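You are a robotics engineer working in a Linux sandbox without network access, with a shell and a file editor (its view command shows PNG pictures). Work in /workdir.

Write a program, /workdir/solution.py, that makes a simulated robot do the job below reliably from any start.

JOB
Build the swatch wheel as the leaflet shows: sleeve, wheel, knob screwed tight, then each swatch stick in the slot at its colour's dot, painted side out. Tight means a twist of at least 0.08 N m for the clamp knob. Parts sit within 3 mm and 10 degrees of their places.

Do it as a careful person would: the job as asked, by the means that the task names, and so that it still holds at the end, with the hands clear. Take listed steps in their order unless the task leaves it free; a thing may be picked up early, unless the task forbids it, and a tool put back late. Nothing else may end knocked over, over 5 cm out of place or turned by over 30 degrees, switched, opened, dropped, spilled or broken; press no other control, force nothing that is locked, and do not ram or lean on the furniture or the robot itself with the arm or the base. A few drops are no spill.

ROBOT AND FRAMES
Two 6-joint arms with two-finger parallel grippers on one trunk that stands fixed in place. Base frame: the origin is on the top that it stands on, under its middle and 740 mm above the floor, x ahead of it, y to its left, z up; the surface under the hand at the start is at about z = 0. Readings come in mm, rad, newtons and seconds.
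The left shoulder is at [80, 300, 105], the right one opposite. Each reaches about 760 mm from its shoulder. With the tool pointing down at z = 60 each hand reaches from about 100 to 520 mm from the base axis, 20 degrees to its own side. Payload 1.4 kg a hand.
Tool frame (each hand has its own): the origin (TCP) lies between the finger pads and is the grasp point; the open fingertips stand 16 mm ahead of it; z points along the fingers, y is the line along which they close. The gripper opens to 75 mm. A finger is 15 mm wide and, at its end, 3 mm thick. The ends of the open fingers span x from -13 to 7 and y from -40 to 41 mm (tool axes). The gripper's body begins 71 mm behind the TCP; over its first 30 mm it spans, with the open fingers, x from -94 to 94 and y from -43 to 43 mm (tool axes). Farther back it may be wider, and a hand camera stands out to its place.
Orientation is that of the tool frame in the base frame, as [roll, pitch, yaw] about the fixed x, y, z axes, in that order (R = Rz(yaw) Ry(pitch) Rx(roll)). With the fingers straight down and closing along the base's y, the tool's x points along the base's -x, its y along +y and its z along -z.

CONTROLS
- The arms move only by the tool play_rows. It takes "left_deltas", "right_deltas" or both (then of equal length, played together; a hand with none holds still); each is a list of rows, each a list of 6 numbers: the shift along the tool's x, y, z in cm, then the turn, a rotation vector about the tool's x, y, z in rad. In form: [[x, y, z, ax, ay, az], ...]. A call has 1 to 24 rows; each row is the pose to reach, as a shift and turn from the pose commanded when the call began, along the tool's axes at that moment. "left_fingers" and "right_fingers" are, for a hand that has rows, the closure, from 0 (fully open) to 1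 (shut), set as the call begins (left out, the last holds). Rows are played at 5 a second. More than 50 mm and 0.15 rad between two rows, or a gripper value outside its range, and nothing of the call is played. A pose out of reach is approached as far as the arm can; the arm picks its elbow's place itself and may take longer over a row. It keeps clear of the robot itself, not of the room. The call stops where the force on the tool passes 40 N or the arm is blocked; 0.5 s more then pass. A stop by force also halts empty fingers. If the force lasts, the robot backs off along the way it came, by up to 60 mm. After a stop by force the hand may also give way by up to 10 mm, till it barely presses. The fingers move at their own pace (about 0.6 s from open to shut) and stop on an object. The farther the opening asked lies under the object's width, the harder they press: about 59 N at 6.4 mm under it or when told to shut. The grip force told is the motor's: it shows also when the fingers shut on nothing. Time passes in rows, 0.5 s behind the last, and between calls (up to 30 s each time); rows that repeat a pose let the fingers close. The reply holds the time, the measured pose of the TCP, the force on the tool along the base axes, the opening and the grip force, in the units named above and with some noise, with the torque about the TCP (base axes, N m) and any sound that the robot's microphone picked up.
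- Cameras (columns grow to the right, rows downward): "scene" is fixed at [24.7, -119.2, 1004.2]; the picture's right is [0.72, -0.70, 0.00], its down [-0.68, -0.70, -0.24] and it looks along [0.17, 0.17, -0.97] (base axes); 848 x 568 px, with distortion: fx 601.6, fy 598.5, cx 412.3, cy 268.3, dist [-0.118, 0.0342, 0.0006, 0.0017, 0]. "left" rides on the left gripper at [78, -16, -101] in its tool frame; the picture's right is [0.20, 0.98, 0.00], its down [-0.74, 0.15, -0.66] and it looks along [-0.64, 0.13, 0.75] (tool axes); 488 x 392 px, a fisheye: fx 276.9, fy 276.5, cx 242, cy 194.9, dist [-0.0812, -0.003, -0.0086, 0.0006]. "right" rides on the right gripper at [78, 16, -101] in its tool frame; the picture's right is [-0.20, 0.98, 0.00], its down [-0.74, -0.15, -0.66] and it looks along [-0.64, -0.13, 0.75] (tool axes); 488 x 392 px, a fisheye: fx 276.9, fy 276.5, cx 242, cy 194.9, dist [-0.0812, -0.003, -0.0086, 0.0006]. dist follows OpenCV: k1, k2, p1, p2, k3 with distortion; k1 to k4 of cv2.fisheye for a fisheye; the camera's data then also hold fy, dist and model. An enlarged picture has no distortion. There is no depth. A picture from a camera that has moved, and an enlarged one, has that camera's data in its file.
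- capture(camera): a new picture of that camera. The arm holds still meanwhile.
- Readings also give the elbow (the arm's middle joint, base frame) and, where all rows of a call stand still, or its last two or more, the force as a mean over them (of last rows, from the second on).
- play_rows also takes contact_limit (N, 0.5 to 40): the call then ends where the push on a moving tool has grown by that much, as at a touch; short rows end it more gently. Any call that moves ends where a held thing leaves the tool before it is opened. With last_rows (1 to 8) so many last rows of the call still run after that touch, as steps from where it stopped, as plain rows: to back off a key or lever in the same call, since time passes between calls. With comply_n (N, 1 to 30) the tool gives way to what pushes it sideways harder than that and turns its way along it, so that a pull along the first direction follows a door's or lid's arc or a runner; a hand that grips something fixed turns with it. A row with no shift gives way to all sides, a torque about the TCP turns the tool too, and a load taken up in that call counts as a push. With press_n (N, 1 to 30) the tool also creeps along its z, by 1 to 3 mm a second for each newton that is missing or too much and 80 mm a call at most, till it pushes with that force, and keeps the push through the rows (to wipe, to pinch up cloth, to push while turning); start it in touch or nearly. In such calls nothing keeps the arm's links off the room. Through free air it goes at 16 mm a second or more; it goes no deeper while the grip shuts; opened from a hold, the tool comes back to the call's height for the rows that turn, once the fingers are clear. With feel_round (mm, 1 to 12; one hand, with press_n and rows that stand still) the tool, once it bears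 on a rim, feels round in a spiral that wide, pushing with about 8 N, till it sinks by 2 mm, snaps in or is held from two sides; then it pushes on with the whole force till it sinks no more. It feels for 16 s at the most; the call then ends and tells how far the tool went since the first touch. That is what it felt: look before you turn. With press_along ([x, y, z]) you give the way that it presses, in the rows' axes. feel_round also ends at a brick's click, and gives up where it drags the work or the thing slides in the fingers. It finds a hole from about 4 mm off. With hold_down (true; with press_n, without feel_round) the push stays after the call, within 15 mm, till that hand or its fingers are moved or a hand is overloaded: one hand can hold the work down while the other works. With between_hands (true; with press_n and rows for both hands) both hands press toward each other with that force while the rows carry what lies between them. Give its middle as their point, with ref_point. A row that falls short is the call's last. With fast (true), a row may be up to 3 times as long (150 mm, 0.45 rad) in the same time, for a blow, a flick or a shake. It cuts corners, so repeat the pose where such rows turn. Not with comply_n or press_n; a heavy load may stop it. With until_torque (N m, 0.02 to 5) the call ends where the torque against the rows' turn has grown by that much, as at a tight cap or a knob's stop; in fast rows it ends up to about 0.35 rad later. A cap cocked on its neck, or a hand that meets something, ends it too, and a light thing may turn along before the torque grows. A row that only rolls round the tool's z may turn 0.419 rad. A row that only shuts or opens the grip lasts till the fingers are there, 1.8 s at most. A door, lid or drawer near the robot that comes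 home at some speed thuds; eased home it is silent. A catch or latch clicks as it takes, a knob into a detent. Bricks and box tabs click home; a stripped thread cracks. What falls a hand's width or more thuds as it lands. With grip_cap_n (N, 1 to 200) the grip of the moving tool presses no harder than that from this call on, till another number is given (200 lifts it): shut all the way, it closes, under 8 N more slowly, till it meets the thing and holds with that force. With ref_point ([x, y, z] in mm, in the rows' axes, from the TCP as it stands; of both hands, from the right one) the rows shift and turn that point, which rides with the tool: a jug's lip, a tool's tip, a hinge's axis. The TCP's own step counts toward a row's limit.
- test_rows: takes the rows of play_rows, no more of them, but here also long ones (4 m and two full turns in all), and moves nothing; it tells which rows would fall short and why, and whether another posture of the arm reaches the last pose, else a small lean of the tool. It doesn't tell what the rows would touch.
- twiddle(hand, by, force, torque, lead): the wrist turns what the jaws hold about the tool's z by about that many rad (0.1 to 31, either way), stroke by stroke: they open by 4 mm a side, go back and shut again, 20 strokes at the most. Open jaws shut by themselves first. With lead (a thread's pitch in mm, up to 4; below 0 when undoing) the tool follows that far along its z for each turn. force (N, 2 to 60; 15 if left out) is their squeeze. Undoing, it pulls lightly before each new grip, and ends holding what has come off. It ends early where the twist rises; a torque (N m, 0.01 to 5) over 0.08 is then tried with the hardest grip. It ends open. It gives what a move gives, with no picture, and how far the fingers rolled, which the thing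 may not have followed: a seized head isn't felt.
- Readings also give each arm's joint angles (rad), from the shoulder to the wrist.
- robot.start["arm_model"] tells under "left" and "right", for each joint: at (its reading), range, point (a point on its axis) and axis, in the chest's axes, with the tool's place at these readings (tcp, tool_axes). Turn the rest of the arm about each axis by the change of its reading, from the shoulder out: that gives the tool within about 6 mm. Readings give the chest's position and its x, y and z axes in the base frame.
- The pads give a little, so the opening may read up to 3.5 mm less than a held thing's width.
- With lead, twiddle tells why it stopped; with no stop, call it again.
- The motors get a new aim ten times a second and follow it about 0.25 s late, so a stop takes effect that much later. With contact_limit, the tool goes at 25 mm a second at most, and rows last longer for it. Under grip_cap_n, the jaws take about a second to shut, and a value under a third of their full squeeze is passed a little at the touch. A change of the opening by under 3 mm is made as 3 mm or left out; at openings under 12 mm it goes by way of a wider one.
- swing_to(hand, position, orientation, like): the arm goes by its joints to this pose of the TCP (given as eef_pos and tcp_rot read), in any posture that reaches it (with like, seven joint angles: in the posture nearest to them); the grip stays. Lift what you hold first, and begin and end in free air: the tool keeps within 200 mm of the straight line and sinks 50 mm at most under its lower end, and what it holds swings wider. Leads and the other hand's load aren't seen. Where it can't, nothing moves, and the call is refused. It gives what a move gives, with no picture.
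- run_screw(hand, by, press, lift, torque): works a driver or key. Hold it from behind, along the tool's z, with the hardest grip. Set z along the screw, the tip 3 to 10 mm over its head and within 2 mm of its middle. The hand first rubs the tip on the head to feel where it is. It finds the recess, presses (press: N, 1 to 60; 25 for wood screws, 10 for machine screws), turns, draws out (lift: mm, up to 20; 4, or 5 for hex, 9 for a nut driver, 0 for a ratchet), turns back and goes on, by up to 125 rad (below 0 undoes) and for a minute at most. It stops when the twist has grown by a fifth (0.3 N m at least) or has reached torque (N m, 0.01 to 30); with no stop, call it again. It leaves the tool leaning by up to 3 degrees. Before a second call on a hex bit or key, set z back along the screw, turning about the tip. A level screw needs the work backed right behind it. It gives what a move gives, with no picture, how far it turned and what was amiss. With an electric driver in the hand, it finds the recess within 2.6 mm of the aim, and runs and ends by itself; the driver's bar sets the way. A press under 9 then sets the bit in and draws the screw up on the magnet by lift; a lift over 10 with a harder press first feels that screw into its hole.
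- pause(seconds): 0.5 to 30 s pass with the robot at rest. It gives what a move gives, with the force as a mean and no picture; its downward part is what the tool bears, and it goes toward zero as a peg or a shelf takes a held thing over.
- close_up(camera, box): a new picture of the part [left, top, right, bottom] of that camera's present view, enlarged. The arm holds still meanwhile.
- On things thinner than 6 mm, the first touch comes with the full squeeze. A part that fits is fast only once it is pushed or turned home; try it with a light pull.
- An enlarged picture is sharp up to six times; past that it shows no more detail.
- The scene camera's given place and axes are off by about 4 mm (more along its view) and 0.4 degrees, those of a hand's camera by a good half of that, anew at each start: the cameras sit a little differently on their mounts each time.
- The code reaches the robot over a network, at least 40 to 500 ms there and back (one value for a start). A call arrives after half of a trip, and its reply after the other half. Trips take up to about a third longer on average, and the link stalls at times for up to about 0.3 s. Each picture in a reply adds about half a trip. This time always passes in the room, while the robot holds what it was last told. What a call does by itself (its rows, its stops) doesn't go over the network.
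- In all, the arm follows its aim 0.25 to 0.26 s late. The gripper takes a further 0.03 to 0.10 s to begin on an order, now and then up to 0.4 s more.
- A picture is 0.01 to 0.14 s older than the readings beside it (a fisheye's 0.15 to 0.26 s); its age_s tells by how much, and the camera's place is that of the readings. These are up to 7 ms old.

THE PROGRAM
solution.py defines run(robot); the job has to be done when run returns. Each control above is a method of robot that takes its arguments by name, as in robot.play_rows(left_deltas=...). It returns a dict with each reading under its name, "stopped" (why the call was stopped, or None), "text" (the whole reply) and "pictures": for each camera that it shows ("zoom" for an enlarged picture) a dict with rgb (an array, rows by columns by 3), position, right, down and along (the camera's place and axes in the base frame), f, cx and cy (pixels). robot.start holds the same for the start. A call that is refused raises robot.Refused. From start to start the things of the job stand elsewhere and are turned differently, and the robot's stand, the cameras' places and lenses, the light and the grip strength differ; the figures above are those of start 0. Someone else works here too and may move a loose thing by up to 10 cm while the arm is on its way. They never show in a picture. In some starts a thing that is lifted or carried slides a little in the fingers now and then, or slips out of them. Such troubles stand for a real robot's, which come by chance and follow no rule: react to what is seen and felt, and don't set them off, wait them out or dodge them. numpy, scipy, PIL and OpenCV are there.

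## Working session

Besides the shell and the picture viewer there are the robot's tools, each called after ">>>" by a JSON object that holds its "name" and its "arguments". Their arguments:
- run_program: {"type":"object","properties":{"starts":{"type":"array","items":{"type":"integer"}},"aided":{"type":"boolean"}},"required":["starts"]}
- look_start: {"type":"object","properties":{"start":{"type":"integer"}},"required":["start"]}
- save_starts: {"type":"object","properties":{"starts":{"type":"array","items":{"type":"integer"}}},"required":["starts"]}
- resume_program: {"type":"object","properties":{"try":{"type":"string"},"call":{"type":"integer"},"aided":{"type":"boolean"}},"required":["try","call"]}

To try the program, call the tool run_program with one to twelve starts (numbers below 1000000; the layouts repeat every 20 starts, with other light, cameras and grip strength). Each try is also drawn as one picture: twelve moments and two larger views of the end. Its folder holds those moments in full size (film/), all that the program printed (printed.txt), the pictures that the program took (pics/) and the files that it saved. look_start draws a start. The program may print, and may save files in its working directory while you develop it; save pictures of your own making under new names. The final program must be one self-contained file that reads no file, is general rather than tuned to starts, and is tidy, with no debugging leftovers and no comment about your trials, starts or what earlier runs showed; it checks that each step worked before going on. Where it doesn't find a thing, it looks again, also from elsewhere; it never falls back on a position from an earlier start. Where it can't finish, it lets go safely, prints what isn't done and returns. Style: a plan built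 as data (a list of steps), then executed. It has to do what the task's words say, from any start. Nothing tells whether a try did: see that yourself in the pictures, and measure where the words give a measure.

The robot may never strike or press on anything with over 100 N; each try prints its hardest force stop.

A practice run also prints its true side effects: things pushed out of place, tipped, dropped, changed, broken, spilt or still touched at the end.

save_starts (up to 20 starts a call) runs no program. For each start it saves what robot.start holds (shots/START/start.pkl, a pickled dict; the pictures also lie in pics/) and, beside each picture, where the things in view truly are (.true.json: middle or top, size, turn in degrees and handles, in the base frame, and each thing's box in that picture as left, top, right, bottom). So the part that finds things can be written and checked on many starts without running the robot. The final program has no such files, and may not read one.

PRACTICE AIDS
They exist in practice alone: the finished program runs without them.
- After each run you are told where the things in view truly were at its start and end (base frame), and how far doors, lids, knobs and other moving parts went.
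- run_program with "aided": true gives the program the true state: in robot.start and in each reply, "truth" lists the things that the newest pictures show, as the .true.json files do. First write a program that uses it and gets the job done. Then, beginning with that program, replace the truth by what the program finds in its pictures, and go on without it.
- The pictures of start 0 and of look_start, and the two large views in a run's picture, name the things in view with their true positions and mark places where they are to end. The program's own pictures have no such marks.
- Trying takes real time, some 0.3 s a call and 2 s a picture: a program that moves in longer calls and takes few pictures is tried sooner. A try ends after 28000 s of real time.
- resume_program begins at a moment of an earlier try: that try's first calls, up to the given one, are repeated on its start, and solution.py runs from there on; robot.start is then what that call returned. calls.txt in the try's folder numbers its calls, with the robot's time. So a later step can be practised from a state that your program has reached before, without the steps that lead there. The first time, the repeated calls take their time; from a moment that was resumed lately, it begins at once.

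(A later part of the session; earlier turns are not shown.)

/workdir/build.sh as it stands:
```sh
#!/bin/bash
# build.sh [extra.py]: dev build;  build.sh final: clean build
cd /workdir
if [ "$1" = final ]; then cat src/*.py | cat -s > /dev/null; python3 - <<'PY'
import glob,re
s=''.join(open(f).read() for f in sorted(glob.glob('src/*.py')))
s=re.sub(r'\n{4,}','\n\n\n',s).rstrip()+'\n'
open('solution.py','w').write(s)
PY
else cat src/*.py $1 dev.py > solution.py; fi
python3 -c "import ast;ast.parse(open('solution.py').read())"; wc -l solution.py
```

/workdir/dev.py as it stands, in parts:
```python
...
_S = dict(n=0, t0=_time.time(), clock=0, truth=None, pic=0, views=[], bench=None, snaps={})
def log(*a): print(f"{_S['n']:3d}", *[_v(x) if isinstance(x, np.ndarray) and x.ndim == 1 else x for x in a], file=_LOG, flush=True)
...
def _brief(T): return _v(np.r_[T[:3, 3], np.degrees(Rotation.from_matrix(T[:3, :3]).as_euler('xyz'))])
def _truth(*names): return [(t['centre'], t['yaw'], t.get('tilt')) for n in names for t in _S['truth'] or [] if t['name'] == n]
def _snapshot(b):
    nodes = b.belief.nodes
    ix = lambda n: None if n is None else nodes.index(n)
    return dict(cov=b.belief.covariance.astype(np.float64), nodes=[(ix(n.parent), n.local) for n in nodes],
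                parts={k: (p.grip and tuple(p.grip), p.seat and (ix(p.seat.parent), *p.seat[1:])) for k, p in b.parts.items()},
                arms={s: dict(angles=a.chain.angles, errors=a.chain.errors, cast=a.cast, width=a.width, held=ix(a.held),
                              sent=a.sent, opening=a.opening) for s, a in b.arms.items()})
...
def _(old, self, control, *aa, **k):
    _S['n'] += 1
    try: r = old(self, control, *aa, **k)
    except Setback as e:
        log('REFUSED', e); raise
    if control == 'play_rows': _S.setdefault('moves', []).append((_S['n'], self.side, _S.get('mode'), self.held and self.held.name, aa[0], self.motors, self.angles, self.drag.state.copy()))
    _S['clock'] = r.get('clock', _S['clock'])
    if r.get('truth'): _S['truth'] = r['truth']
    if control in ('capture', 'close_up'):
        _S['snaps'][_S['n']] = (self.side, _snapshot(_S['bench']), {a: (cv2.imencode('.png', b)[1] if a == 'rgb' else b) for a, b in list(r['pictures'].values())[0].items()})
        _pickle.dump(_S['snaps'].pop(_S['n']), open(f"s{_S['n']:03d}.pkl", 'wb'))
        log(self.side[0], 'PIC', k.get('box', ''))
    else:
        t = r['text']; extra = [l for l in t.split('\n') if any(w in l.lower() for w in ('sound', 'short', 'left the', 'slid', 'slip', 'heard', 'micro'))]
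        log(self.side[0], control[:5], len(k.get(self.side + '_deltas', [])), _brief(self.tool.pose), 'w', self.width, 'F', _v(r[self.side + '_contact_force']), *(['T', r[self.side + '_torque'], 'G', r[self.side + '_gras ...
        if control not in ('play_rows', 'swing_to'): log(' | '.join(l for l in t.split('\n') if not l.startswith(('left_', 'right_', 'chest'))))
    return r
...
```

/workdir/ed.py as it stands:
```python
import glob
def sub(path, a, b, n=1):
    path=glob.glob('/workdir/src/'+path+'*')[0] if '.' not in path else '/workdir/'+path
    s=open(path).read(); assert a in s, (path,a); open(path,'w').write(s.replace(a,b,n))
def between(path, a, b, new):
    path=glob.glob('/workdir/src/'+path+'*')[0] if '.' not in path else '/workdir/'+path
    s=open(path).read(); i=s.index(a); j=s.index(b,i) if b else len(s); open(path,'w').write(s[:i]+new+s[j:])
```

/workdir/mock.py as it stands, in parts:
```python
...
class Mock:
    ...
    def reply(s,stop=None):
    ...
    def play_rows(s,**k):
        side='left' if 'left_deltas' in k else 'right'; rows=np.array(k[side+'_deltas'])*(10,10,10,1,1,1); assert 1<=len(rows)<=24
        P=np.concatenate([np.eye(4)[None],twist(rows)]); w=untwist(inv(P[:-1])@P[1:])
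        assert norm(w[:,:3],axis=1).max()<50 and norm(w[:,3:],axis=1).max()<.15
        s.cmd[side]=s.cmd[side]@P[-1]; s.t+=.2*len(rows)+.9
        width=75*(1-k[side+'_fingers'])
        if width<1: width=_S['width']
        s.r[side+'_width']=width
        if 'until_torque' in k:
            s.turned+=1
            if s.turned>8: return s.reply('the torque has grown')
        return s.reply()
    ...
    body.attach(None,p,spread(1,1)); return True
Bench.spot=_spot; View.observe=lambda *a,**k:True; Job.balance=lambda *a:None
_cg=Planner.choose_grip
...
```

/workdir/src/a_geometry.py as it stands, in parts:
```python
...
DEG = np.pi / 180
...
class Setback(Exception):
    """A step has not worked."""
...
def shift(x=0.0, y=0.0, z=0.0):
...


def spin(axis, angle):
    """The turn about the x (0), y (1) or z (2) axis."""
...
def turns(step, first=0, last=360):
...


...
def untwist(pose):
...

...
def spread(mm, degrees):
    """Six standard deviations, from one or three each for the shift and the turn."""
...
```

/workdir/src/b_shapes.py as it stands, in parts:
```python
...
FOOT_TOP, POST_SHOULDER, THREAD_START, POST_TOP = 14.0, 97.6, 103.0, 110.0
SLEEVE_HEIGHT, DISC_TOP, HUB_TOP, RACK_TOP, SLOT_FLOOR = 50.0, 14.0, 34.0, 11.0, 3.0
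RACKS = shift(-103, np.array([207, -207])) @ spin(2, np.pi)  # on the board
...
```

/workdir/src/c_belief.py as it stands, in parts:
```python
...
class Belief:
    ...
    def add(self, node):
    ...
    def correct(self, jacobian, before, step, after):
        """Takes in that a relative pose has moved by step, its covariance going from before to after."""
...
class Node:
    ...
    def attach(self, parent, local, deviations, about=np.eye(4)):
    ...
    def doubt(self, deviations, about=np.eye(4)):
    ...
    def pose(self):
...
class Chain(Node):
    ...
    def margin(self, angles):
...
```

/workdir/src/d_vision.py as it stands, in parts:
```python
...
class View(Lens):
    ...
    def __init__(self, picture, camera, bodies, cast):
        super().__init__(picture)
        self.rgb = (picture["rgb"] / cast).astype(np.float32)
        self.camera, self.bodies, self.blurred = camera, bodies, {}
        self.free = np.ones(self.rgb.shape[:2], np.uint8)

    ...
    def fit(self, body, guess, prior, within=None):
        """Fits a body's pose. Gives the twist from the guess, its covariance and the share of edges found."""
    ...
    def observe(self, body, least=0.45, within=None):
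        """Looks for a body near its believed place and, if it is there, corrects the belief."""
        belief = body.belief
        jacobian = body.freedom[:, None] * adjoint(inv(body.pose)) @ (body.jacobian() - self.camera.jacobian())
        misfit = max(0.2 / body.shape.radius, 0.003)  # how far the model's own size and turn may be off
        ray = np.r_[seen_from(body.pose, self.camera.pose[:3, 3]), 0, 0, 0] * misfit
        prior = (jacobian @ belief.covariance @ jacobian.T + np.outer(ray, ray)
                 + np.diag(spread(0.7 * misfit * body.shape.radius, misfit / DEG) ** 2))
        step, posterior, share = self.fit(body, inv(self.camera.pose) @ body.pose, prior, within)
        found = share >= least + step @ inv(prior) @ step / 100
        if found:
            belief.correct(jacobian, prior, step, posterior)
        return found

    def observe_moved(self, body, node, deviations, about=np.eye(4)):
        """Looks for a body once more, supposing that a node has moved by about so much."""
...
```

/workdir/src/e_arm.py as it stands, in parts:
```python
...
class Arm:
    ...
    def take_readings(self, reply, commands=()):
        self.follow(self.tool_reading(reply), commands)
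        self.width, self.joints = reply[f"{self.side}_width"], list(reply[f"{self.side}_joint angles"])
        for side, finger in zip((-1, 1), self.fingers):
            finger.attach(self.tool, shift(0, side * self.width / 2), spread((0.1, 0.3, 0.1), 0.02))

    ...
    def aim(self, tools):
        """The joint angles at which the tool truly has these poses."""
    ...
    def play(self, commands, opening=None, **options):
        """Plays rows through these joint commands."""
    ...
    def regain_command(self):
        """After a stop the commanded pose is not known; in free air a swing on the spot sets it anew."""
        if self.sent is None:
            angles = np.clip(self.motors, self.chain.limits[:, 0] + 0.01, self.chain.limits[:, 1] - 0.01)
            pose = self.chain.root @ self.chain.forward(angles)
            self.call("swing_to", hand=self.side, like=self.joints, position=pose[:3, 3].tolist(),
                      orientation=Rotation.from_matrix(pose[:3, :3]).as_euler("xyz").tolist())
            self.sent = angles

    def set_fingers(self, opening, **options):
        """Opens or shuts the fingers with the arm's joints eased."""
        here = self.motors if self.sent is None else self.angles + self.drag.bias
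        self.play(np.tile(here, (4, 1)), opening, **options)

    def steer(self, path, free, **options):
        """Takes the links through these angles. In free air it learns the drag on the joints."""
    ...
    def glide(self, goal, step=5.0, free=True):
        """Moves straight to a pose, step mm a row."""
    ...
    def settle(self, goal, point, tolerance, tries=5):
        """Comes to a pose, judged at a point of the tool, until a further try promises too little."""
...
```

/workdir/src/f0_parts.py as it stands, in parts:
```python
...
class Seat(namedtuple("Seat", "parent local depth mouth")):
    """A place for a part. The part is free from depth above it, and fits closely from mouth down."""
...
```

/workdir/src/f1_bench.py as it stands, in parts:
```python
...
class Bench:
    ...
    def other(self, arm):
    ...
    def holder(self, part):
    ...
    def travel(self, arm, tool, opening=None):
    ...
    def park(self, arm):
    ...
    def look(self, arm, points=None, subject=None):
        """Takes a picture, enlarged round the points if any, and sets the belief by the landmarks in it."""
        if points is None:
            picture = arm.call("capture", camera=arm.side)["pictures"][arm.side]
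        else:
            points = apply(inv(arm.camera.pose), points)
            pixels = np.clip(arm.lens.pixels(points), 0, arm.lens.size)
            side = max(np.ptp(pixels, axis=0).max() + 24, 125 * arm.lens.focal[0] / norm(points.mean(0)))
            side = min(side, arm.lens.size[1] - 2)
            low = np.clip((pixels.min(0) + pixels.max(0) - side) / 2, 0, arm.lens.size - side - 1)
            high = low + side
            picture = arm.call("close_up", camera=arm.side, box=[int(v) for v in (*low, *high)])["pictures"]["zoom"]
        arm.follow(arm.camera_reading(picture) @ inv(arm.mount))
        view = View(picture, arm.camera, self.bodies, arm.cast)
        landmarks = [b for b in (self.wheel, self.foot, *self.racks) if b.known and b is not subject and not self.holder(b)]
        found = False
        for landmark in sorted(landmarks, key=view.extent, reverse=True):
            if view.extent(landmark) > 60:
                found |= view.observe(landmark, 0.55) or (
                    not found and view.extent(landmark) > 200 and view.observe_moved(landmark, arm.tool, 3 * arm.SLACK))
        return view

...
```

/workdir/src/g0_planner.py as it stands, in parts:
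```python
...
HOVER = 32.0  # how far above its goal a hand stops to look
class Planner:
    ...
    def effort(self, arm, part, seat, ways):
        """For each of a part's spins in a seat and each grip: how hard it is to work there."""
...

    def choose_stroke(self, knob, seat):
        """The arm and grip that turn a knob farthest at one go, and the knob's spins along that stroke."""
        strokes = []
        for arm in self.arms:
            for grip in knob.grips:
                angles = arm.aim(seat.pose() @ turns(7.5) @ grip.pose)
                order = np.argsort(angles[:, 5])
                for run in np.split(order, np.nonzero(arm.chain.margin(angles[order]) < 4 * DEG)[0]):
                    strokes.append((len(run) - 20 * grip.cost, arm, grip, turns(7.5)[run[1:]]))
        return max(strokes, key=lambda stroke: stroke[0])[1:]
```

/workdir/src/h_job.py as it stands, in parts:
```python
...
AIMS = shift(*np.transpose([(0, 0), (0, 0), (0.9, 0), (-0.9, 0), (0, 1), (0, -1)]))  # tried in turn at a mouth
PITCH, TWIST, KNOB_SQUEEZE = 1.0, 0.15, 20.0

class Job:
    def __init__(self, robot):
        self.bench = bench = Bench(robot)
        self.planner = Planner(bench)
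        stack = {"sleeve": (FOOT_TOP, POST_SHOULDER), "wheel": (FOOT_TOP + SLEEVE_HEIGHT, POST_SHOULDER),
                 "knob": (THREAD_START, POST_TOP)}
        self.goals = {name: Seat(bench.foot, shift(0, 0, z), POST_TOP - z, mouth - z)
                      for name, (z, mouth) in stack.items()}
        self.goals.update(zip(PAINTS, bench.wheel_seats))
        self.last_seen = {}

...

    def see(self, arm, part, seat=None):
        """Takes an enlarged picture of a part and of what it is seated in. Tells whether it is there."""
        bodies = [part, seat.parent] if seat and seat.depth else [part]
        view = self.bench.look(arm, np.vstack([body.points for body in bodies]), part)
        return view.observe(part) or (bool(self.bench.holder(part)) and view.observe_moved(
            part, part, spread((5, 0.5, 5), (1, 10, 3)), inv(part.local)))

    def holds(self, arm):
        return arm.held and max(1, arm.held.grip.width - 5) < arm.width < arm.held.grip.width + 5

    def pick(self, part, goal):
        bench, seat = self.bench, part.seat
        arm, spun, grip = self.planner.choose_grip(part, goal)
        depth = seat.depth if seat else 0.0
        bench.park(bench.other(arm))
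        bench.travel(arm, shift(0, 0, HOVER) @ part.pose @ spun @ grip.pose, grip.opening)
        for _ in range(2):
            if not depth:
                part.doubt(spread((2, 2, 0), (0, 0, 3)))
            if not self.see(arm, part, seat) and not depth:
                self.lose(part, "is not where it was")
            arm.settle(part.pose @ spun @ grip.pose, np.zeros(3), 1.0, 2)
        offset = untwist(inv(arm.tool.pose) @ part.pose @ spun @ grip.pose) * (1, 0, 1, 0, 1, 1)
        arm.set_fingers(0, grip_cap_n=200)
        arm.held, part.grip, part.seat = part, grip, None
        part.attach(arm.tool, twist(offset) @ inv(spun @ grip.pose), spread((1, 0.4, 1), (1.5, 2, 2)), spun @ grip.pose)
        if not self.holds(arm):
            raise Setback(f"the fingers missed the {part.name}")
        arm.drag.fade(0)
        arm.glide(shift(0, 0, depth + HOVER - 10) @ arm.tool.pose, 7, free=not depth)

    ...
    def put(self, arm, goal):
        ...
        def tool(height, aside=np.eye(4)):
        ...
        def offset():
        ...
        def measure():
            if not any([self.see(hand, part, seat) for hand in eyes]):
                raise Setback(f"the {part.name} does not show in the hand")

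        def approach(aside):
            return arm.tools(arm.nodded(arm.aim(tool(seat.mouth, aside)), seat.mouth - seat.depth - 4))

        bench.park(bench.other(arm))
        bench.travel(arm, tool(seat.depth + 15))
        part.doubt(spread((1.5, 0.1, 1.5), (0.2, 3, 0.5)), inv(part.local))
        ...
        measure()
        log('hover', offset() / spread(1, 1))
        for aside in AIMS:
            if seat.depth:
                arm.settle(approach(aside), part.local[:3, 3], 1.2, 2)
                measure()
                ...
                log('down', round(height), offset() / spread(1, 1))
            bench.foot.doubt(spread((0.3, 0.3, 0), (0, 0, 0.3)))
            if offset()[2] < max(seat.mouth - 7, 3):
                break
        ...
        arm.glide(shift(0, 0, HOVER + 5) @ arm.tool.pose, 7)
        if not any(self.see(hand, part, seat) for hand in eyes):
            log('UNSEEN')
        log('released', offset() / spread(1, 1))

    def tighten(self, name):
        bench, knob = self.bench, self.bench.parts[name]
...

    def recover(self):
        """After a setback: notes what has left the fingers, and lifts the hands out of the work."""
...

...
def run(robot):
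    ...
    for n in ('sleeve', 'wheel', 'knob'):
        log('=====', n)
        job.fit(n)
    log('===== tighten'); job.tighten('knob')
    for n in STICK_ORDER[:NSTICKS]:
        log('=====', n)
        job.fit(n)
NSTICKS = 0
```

```bash
cd /workdir && for s in 9 0; do echo "--- $s"; sed -n '/===== knob/,/===== tighten/p' runs/015_start$s/log.txt | grep -vE "ok (rack|foot|wheel|finger)|search" | cut -c1-130 | tail -n +$([ $s = 9 ] && echo 24 || echo 10); done
```

```text
--- 9
 82 r play_ 2 [314.0 -226.7 27.6 180.0 23.5 -164.5] w 55.7 F [-0.9 -0.3 -0.8] 
 83 r PIC [109, 36, 369, 295]
 83    ok knob n32 s0.71 x0 [-0.4 -0.2 0.5 -0.2 -0.3 -2.4]
 84 r play_ 4 [314.6 -226.5 27.5 180.0 23.6 -164.4] w 28.8 F [-0.3 0.3 -0.2] T [0.0, -0.01, 0.01] G 60.3 
 85 r play_ 4 [315.3 -226.9 49.3 180.0 23.8 -164.5] w 28.8 F [-0.6 1.7 -1.9] 
 85 PLAN seat foot [284.8 29.8 110.3 -0.1 0.1 0.7] q [56.0 16.0 71.0 69.0 5.0 12.0] 0.0s
 86 r play_ 9 [279.8 22.0 153.8 -180.0 22.8 -133.5] w 28.8 F [-2.9 -3.8 -2.8] 
 87 l play_ 14 [245.6 170.3 222.1 -179.2 49.4 106.9] w 75.0 F [0.7 0.4 2.3] 
 88 r PIC [122, 0, 340, 218]
 88    ok knob n44 s0.92 x1 [-1.5 -0.3 1.6 -0.4 1.3 -0.5]
 89 l PIC [178, 0, 323, 144]
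 89    ok knob n29 s0.82 x3 [-1.5 0.6 1.6 -0.2 -0.5 0.1]
 89 hover [-6.0 -2.7 26.9 -0.2 1.3 0.0]
 90 r play_ 4 [283.5 29.5 137.8 179.8 24.7 -133.5] w 28.8 F [1.5 1.7 0.6] 
 91 r PIC [116, 0, 336, 219]
 91    ok knob n44 s0.92 x0 [0.2 0.1 -0.2 -0.1 0.0 -0.6]
 92 l PIC [186, 0, 318, 131]
 92    ok knob n29 s0.74 x0 [0.2 0.2 -0.0 -0.2 -0.2 -0.2]
 93 r play_ 2 [282.9 28.1 137.6 -179.9 24.4 -133.0] w 28.8 F [0.7 0.4 -0.9] 
 94 r play_ 2 [284.5 30.7 142.2 180.0 25.2 -133.0] w 28.8 F [-1.0 -1.1 -1.1] 
 95 r play_ 2 [283.6 29.2 139.4 -179.9 24.7 -133.0] w 28.8 F [1.2 2.1 0.3] 
 95 aimed [0.1 0.3 11.5 0.1 -0.3 0.4]
 96 r play_ 5 [284.4 30.0 132.6 -179.8 23.7 -132.9] w 28.8 F [-0.1 -1.2 2.1] 
 96 nodded [0.9 0.4 4.6 -0.3 0.7 0.4]
 97 r play_ 2 [284.1 29.6 132.7 -179.8 25.1 -133.3] w 28.8 F [2.4 1.1 2.7] 
 97 down -2 [0.8 0.3 4.7 0.1 -0.7 0.1]
 97 BLOCKED
 98 r play_ 2 [284.5 29.8 141.6 -179.8 25.3 -133.3] w 28.8 F [-1.4 -0.4 -0.6] 
 99 r play_ 2 [283.6 29.0 140.0 -180.0 25.0 -133.7] w 28.8 F [0.5 -0.5 -0.1] 
100 r PIC [117, 0, 336, 219]
100    ok knob n44 s0.94 x0 [0.2 0.1 -0.2 -0.1 0.2 -0.6]
101 l PIC [185, 0, 319, 134]
101    ok knob n29 s0.83 x0 [-0.2 -0.2 -0.2 0.1 -0.2 -0.2]
102 r play_ 2 [283.4 28.5 139.8 -179.8 25.0 -133.8] w 28.8 F [-0.5 -1.6 0.6] 
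103 r play_ 2 [284.1 29.1 138.1 -179.7 24.7 -133.8] w 28.8 F [0.8 0.4 0.5] 
103 aimed [0.0 -0.1 10.1 0.0 -0.3 -0.6]
104 r play_ 4 [284.7 29.8 132.3 -179.6 23.9 -133.7] w 28.8 F [-1.7 -3.3 2.5] 
104 nodded [0.7 0.0 4.3 -0.3 0.5 -0.6]
105 r play_ 2 [284.4 29.8 133.0 -179.9 25.1 -133.4] w 28.8 F [0.2 1.1 2.0] 
105 down -2 [0.8 0.4 5.0 0.3 -0.6 -0.1]
105 BLOCKED
106 r play_ 2 [284.0 29.5 138.5 -179.9 24.9 -133.3] w 28.8 F [0.3 -1.1 -0.8] 
107 r PIC [117, 0, 336, 219]
107    ok knob n43 s0.98 x0 [0.2 0.1 -0.1 -0.0 0.2 -0.5]
108 l PIC [186, 0, 319, 133]
108    ok knob n29 s0.86 x0 [0.1 0.6 0.4 -0.3 -0.1 -0.2]
109 r play_ 2 [284.1 30.2 138.4 -180.0 25.0 -133.4] w 28.8 F [1.3 1.5 0.4] 
110 r play_ 2 [284.8 29.5 138.4 -179.4 25.0 -131.9] w 28.8 F [-0.8 -1.4 -1.9] 
110 aimed [0.9 -0.4 10.4 -0.3 -0.4 1.0]
111 r play_ 4 [285.3 29.8 132.4 -179.3 24.1 -131.9] w 28.8 F [-2.3 -2.7 1.6] 
111 nodded [1.1 -0.5 4.4 -0.7 0.4 1.0]
112 r play_ 2 [284.5 29.7 132.6 -179.8 25.2 -132.9] w 28.8 F [0.8 1.3 2.0] 
112 down -2 [0.7 0.1 4.7 0.1 -0.5 0.2]
112 BLOCKED
113 r play_ 2 [284.1 29.1 141.2 -179.8 25.0 -133.0] w 28.8 F [-1.1 -1.6 -1.2] 
114 r play_ 2 [283.2 29.5 140.7 179.6 24.9 -134.3] w 28.8 F [0.8 1.4 2.0] 
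115 r PIC [115, 0, 335, 219]
115    ok knob n43 s0.95 x0 [0.3 0.0 -0.2 -0.0 -0.0 -0.2]
116 l PIC [185, 0, 321, 135]
116    ok knob n29 s0.88 x0 [0.1 0.1 0.1 0.0 -0.3 -0.1]
117 r play_ 2 [282.8 29.8 137.9 179.7 24.5 -133.5] w 28.8 F [-0.4 -1.3 -0.7] 
118 r play_ 2 [283.1 29.1 138.1 -180.0 24.4 -132.7] w 28.8 F [1.2 1.2 -0.2] 
118 aimed [-1.0 0.3 10.1 0.0 0.0 0.5]
119 r play_ 4 [283.7 29.7 131.8 -179.8 23.2 -132.6] w 28.8 F [-1.7 -3.5 1.5] 
119 nodded [-0.5 0.3 3.8 -0.4 1.1 0.5]
120 r play_ 2 [284.1 29.2 129.4 -180.0 24.7 -133.1] w 28.8 F [1.3 3.0 1.8] 
120 down -2 [-0.0 -0.1 1.4 0.1 -0.2 0.0]
121 r play_ 4 [283.9 29.0 129.5 -180.0 24.6 -133.1] w 55.7 F [0.1 -1.0 -0.7] 
122 r play_ 6 [283.8 28.8 166.3 -179.9 25.0 -132.8] w 55.7 F [-1.9 -3.0 -2.3] 
123 r PIC [142, 0, 310, 168]
123    ok knob n44 s0.89 x4 [-0.1 0.0 2.0 0.6 1.3 0.7]
123 released [0.2 0.1 1.5 0.5 1.1 -0.0]
123 ===== tighten
--- 0
 83 r play_ 2 [336.0 -238.1 29.1 -179.9 24.2 179.9] w 55.8 F [0.0 -0.5 -0.2] 
 84 r play_ 4 [336.0 -238.1 29.1 -179.9 24.2 179.9] w 26.7 F [-1.0 0.6 0.4] T [0.01, 0.01, -0.03] G 58.8 
 85 r play_ 4 [335.5 -238.3 51.3 -179.9 24.1 179.9] w 26.7 F [-1.1 0.0 -2.3] 
 85 PLAN seat foot [301.9 30.7 110.3 -0.1 0.1 0.1] q [52.0 18.0 70.0 72.0 1.0 10.0] 0.0s
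 86 r play_ 9 [303.4 26.4 161.0 180.0 24.9 -136.3] w 26.7 F [1.6 1.5 1.8] 
 87 l play_ 14 [261.7 171.9 223.6 -179.8 49.6 106.2] w 74.7 F [1.0 0.5 1.8] 
 88 r PIC [124, 0, 334, 210]
 88    FAIL foot n16 s0.50 x11 [0.3 -0.3 1.9 0.1 0.3 -0.0]
 88    ok knob n33 s1.00 x1 [-2.0 0.2 1.2 0.4 2.4 -0.5]
 89 l PIC [176, 0, 325, 149]
 89    ok knob n31 s0.92 x1 [-0.1 1.0 0.8 -0.3 -1.0 -0.1]
 89 hover [-1.0 -3.1 29.9 0.2 0.9 -1.1]
 90 r play_ 4 [301.0 27.6 141.0 -180.0 25.9 -135.3] w 26.7 F [1.6 1.1 0.4] 
 91 r play_ 2 [300.1 29.6 141.3 179.5 26.1 -134.8] w 26.7 F [1.1 0.9 0.1] 
 92 r PIC [118, 0, 328, 210]
 92    ok knob n34 s0.97 x0 [-0.1 0.1 0.1 0.1 0.2 -0.3]
 93 l PIC [184, 0, 316, 132]
 93    ok knob n30 s0.84 x2 [0.6 1.0 0.8 0.0 -0.5 0.1]
 94 r play_ 2 [301.0 29.6 141.8 179.7 26.3 -134.2] w 26.7 F [-0.3 0.9 -0.1] 
 94 aimed [0.3 -0.0 11.6 0.5 -0.7 0.7]
 95 r play_ 5 [301.6 30.3 135.2 179.8 25.4 -134.2] w 26.7 F [-0.6 -1.2 3.8] 
 95 nodded [0.9 0.1 4.9 0.4 0.1 0.7]
 96 r play_ 2 [300.9 30.7 135.4 -179.4 26.4 -134.4] w 26.7 F [0.5 0.1 3.9] 
 96 down -2 [1.1 0.5 5.1 -0.3 -0.8 0.1]
 96 BLOCKED
 97 r play_ 2 [301.1 30.9 143.6 -179.4 26.6 -134.5] w 26.7 F [-0.8 -1.4 -1.4] 
 98 r play_ 2 [301.3 30.7 142.8 -179.2 26.5 -134.1] w 26.7 F [1.1 1.6 0.6] 
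 99 r play_ 2 [300.6 29.8 142.4 -179.2 26.3 -134.1] w 26.7 F [-1.6 -1.3 0.3] 
100 r PIC [121, 0, 332, 210]
100    ok knob n34 s0.97 x0 [-0.4 0.1 0.2 0.1 0.6 -0.2]
101 l PIC [184, 0, 317, 133]
101    ok knob n30 s0.87 x1 [0.1 0.5 0.3 -0.2 -0.6 0.2]
102 r play_ 2 [300.4 29.8 141.0 -179.3 26.1 -134.6] w 26.7 F [-0.5 -0.8 0.1] 
102 aimed [-0.5 0.2 10.8 -0.4 -0.4 -0.3]
103 r play_ 4 [300.7 30.5 131.4 -179.2 24.7 -134.6] w 26.7 F [-0.1 -2.0 2.9] 
103 nodded [-0.2 0.5 1.2 -0.5 1.0 -0.3]
104 r play_ 2 [301.1 29.8 131.7 -179.7 26.0 -134.9] w 26.7 F [2.6 2.9 4.0] 
104 down -2 [-0.0 -0.1 1.5 0.0 -0.3 -0.4]
105 r play_ 4 [300.3 28.7 129.9 -179.7 25.7 -134.9] w 55.8 F [-1.1 -1.1 -1.0] 
106 r play_ 6 [299.7 28.4 165.9 -179.7 25.6 -134.9] w 55.8 F [-3.3 -3.5 -3.2] 
107 r PIC [143, 0, 307, 163]
107    ok knob n44 s0.93 x4 [0.2 0.1 2.0 0.8 0.4 -0.8]
107 released [0.3 -0.0 1.6 0.7 0.3 0.0]
107 ===== tighten
```

```bash
cd /workdir && cp -r src bak/src_015 && python3 - <<'E'
from ed import *
# arm: torque reading, longer finger calls under a cap
sub('e_','''        self.width, self.joints = reply[f"{self.side}_width"], list(reply[f"{self.side}_joint angles"])
''','''        self.width, self.torque, self.joints = (reply[f"{self.side}_{key}"] for key in ("width", "torque", "joint angles"))
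''')
sub('e_','like=self.joints,','like=list(self.joints),')
sub('e_','''    def set_fingers(self, opening, **options):''','''    def set_fingers(self, opening, rows=4, **options):''')
sub('e_','np.tile(here, (4, 1))','np.tile(here, (rows, 1))')
# views remember what they have shown
sub('d_','''        self.camera, self.bodies, self.blurred = camera, bodies, {}''','''        self.camera, self.bodies, self.blurred, self.shown = camera, bodies, {}, set()''')
sub('d_','''            belief.correct(jacobian, prior, step, posterior)
''','''            belief.correct(jacobian, prior, step, posterior)
            self.shown.add(body)
''')
between('f1','        found = False\n','        return view\n','''        for landmark in sorted(landmarks, key=view.extent, reverse=True):
            extent = view.extent(landmark)
            if extent > 60 and not view.observe(landmark, 0.55) and extent > 200 and not view.shown:
                view.observe_moved(landmark, arm.tool, 3 * arm.SLACK)
''')
between('g0','    def choose_stroke',None,'''    def choose_stroke(self, knob, seat):
        """The arm and grip that turn a knob farthest in one call, and the knob's spins along that stroke."""
        spins, strokes = turns(7.5), []
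        for arm in self.arms:
            for grip in knob.grips:
                angles = arm.aim(seat.pose() @ spins @ grip.pose)
                order = np.argsort(angles[:, 5])
                for run in np.split(order, np.nonzero(arm.chain.margin(angles[order]) < 4 * DEG)[0]):
                    spare = max(0, len(run) - 25) // 2
                    strokes.append((len(run) - 20 * grip.cost, arm, grip, spins[run[1 + spare:][:24]]))
        return max(strokes, key=lambda stroke: stroke[0])[1:]
''')
sub('h_','PITCH, TWIST, KNOB_SQUEEZE = 1.0, 0.15, 20.0','''SEATING_TWIST = 0.15  # N m; a stroke on the knob ends here
PROOF_TWIST = 0.22  # N m as read: the 0.08 that are asked, the wrist's friction and a margin''')
sub('h_','"knob": (THREAD_START, POST_TOP)}','"knob": (THREAD_START, POST_TOP - 2)}')
between('h_','    def see(','    def holds','''    def see(self, arm, part, seat=None):
        """Takes an enlarged picture of a part and of what it is seated in. Gives the bodies found."""
        bodies = [part, seat.parent] if seat and seat.depth else [part]
        view = self.bench.look(arm, np.vstack([body.points for body in bodies]), part)
        if not view.observe(part) and self.bench.holder(part):
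            view.observe_moved(part, part, spread((5, 0.5, 5), (1, 10, 3)), inv(part.local))
        return view.shown

''')
sub('h_','if not self.see(arm, part, seat) and not depth:','if part not in self.see(arm, part, seat) and not depth:')
sub('h_','''            if not any([self.see(hand, part, seat) for hand in eyes]):
                raise Setback(f"the {part.name} does not show in the hand")
''','''            shown = set.union(*(self.see(hand, part, seat) for hand in eyes))
            log('SHOWN', part.name, seat.parent.name, sorted(b.name for b in shown))
            if part not in shown or not self.holds(arm):
                raise Setback(f"the {part.name} does not show in the hand")
''')
sub('h_','''        log('hover', offset() / spread(1, 1))
''','''        log('hover', offset() / spread(1, 1))
        if np.isinf(self.planner.effort(arm, part, seat, [part.grip._replace(pose=inv(part.local))]).min()):
            raise Setback(f"the {part.name} has slid in the fingers")
''')
sub('h_','''            bench.foot.doubt(spread((0.3, 0.3, 0), (0, 0, 0.3)))
''','''            self.jostle()
''')
sub('h_','''        if not any(self.see(hand, part, seat) for hand in eyes):
            log('UNSEEN')
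        log('released', offset() / spread(1, 1))
''','''        if not any([part in self.see(hand, part, seat) for hand in eyes]):
            log('UNSEEN')
        log('released', offset() / spread(1, 1), _truth(part.name))
''')
sub('h_','''    def pick(self''','''    def jostle(self):
        """Allows for a touch having shifted the foot, or the wheel in its play on the post."""
        self.bench.foot.doubt(spread((0.3, 0.3, 0), (0, 0, 0.3)))
        if self.bench.wheel.parent is self.bench.foot:
            self.bench.wheel.doubt(spread(0.1, (0.3, 0.3, 0.5)))

    def pick(self''')
between('h_','    def tighten','    def recover','''    def wind(self, arm, axis, tools):
        """Turns the knob in the fingers through one stroke. Tells whether it has ended tight."""
        try:
            arm.steer(arm.aim(tools), False, until_torque=SEATING_TWIST)
        except Stop as e:
            log('TORQUESTOP', str(e)[:60], np.degrees(arm.angles))
            for _ in range(20):
                step = arm.aim(axis @ spin(2, -2 * DEG) @ inv(axis) @ arm.tool.pose) - arm.aim(arm.tool.pose)
                if arm.chain.margin(arm.angles + step) < 2 * DEG:
                    break
                arm.play(np.tile(arm.origin + step, (4, 1)), grip_cap_n=35)
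                if arm.torque[2] > PROOF_TWIST:
                    return True
        return False

    def tighten(self, name):
        """Screws the knob down, stroke by stroke, and lets go while the fingers still twist it."""
        bench, knob = self.bench, self.bench.parts[name]
        home = Seat(bench.foot, shift(0, 0, FOOT_TOP + SLEEVE_HEIGHT + HUB_TOP), 0.0, 0.0)
        arm, grip, stroke = self.planner.choose_stroke(knob, home)
        log('STROKE', arm.side, len(stroke), np.degrees(arm.aim(home.pose() @ stroke[[0, len(stroke) // 2, -1]] @ grip.pose)).round().tolist())
        knob.attach(bench.foot, shift(0, 0, knob.local[2, 3]), spread((0.4, 0.4, 1.5), 0.5))
        bench.park(bench.other(arm))
        bench.travel(arm, shift(0, 0, HOVER) @ home.pose() @ stroke[0] @ grip.pose, grip.opening)
        tight = False
        for _ in range(int(1.5 * 2 * np.pi * THREAD_TURNS / (7.5 * DEG * len(stroke)))):
            shown = self.see(arm, knob, self.goals[name])
            log('STROKED', untwist(inv(home.pose()) @ knob.pose) / spread(1, 1), sorted(b.name for b in shown), _truth('knob', 'wheel', 'foot'))
            if tight:
                break
            tools = home.pose() @ stroke @ grip.pose
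            arm.settle(tools[0], np.zeros(3), 0.7, 2)
            arm.set_fingers(0, 9, grip_cap_n=20)
            if abs(arm.width - grip.width) > 4:
                arm.set_fingers(grip.opening)
                raise Setback("the fingers missed the knob")
            tight = self.wind(arm, home.pose(), shift(0, 0, -2) @ tools[1:])
            arm.set_fingers(grip.opening)
            arm.regain_command()
            back = arm.aim(tools)
            arm.steer(back[np.abs(back[:, 5] - arm.angles[5]).argmin()::-1], True)
            knob.doubt(spread((0.1, 0.1, 0.7), 0.1))
            self.jostle()
        arm.glide(shift(0, 0, HOVER + 5) @ arm.tool.pose, 7)
        if not tight:
            raise Setback("the knob does not get tight")

''')
sub('b_','SLEEVE_HEIGHT, DISC_TOP','THREAD_TURNS = 6.5\nSLEEVE_HEIGHT, DISC_TOP')
sub('h_','NSTICKS = 0','NSTICKS = 12')
sub('h_','''        log('=====', n)
        job.fit(n)
NST''','''        log('=====', n)
        try: job.fit(n)
        except Setback as e: log('GIVEUP', e); print(e)
        if job.bench.holder(job.bench.parts[n]): break
NST''')
# dev: truth by short names, and moves of things that are not being handled
between('dev.py','def _truth(','def _snapshot','''def _short(n): return n.split()[0] if n.endswith('stick') else n.split()[-1]
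def _truth(*names): return ' '.join(f"T{t['centre']}/{t['yaw']:.0f}/{t.get('tilt')}".replace('.0', '') for n in names for t in _S['truth'] or [] if _short(t['name']) == n)
def _track():
    last = _S.setdefault('last', {}); held = _S.setdefault('handled', set())
    now = {a.held.name for a in _S['bench'].arms.values() if a.held}; held |= now
    for t in _S['truth']:
        n = _short(t['name']); c = np.array(t['centre'])
        if n in last and n not in held and norm(c - last[n]) > 3.5: log('MOVED', n, last[n], c, t['yaw'], t.get('tilt'))
        last[n] = c
        if n not in now: held.discard(n)
''')
sub('dev.py',"    if r.get('truth'): _S['truth'] = r['truth']\n","    if r.get('truth'): _S['truth'] = r['truth']; _track()\n")
sub('mock.py',"s.r[side+'_width']=width","s.r[side+'_width']=width; s.r[side+'_torque']=[0,0,.3*(s.turned>8)]")
sub('mock.py',"View.observe=lambda *a,**k:True","View.observe=lambda s,b,*a,**k:s.shown.add(b) or True")
E
./build.sh && python3 mock.py 4 && grep -E "NOWATCH|clock|STROKE|Trace|SETB|GIVE|TORQ" tmp/m/log.txt | cut -c1-150
```

```text
1618 solution.py
101 STROKE left 24 [[-46.0, 19.0, 66.0, 93.0, -8.0, -83.0], [-49.0, 21.0, 64.0, 86.0, 0.0, 3.0], [-52.0, 19.0, 66.0, 93.0, 8.0, 83.0]]
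104 STROKED [0.0 0.0 5.0 0.0 0.0 0.0] ['knob', 'rack', 'wheel'] 
112 STROKED [0.0 0.0 5.0 0.0 0.0 0.0] ['knob', 'rack', 'wheel'] 
119 STROKED [0.0 0.0 5.0 0.0 0.0 0.0] ['knob', 'rack', 'wheel'] 
126 STROKED [0.0 0.0 5.0 0.0 0.0 0.0] ['knob', 'rack', 'wheel'] 
133 STROKED [0.0 0.0 5.0 0.0 0.0 0.0] ['knob', 'rack', 'wheel'] 
140 STROKED [0.0 0.0 5.0 0.0 0.0 0.0] ['knob', 'rack', 'wheel'] 
147 STROKED [0.0 0.0 5.0 0.0 0.0 0.0] ['knob', 'rack', 'wheel'] 
154 STROKED [0.0 0.0 5.0 0.0 0.0 0.0] ['knob', 'rack', 'wheel'] 
161 STROKED [0.0 0.0 5.0 0.0 0.0 0.0] ['knob', 'rack', 'wheel'] 
165 TORQUESTOP the left arm: the torque has grown [-52.3 18.8 67.0 92.5 7.9 82.9]
170 STROKED [0.0 0.0 5.0 0.0 0.0 0.0] ['knob', 'rack', 'wheel'] 
539 clock 904.5999999999952 real 33 cpu 36
```

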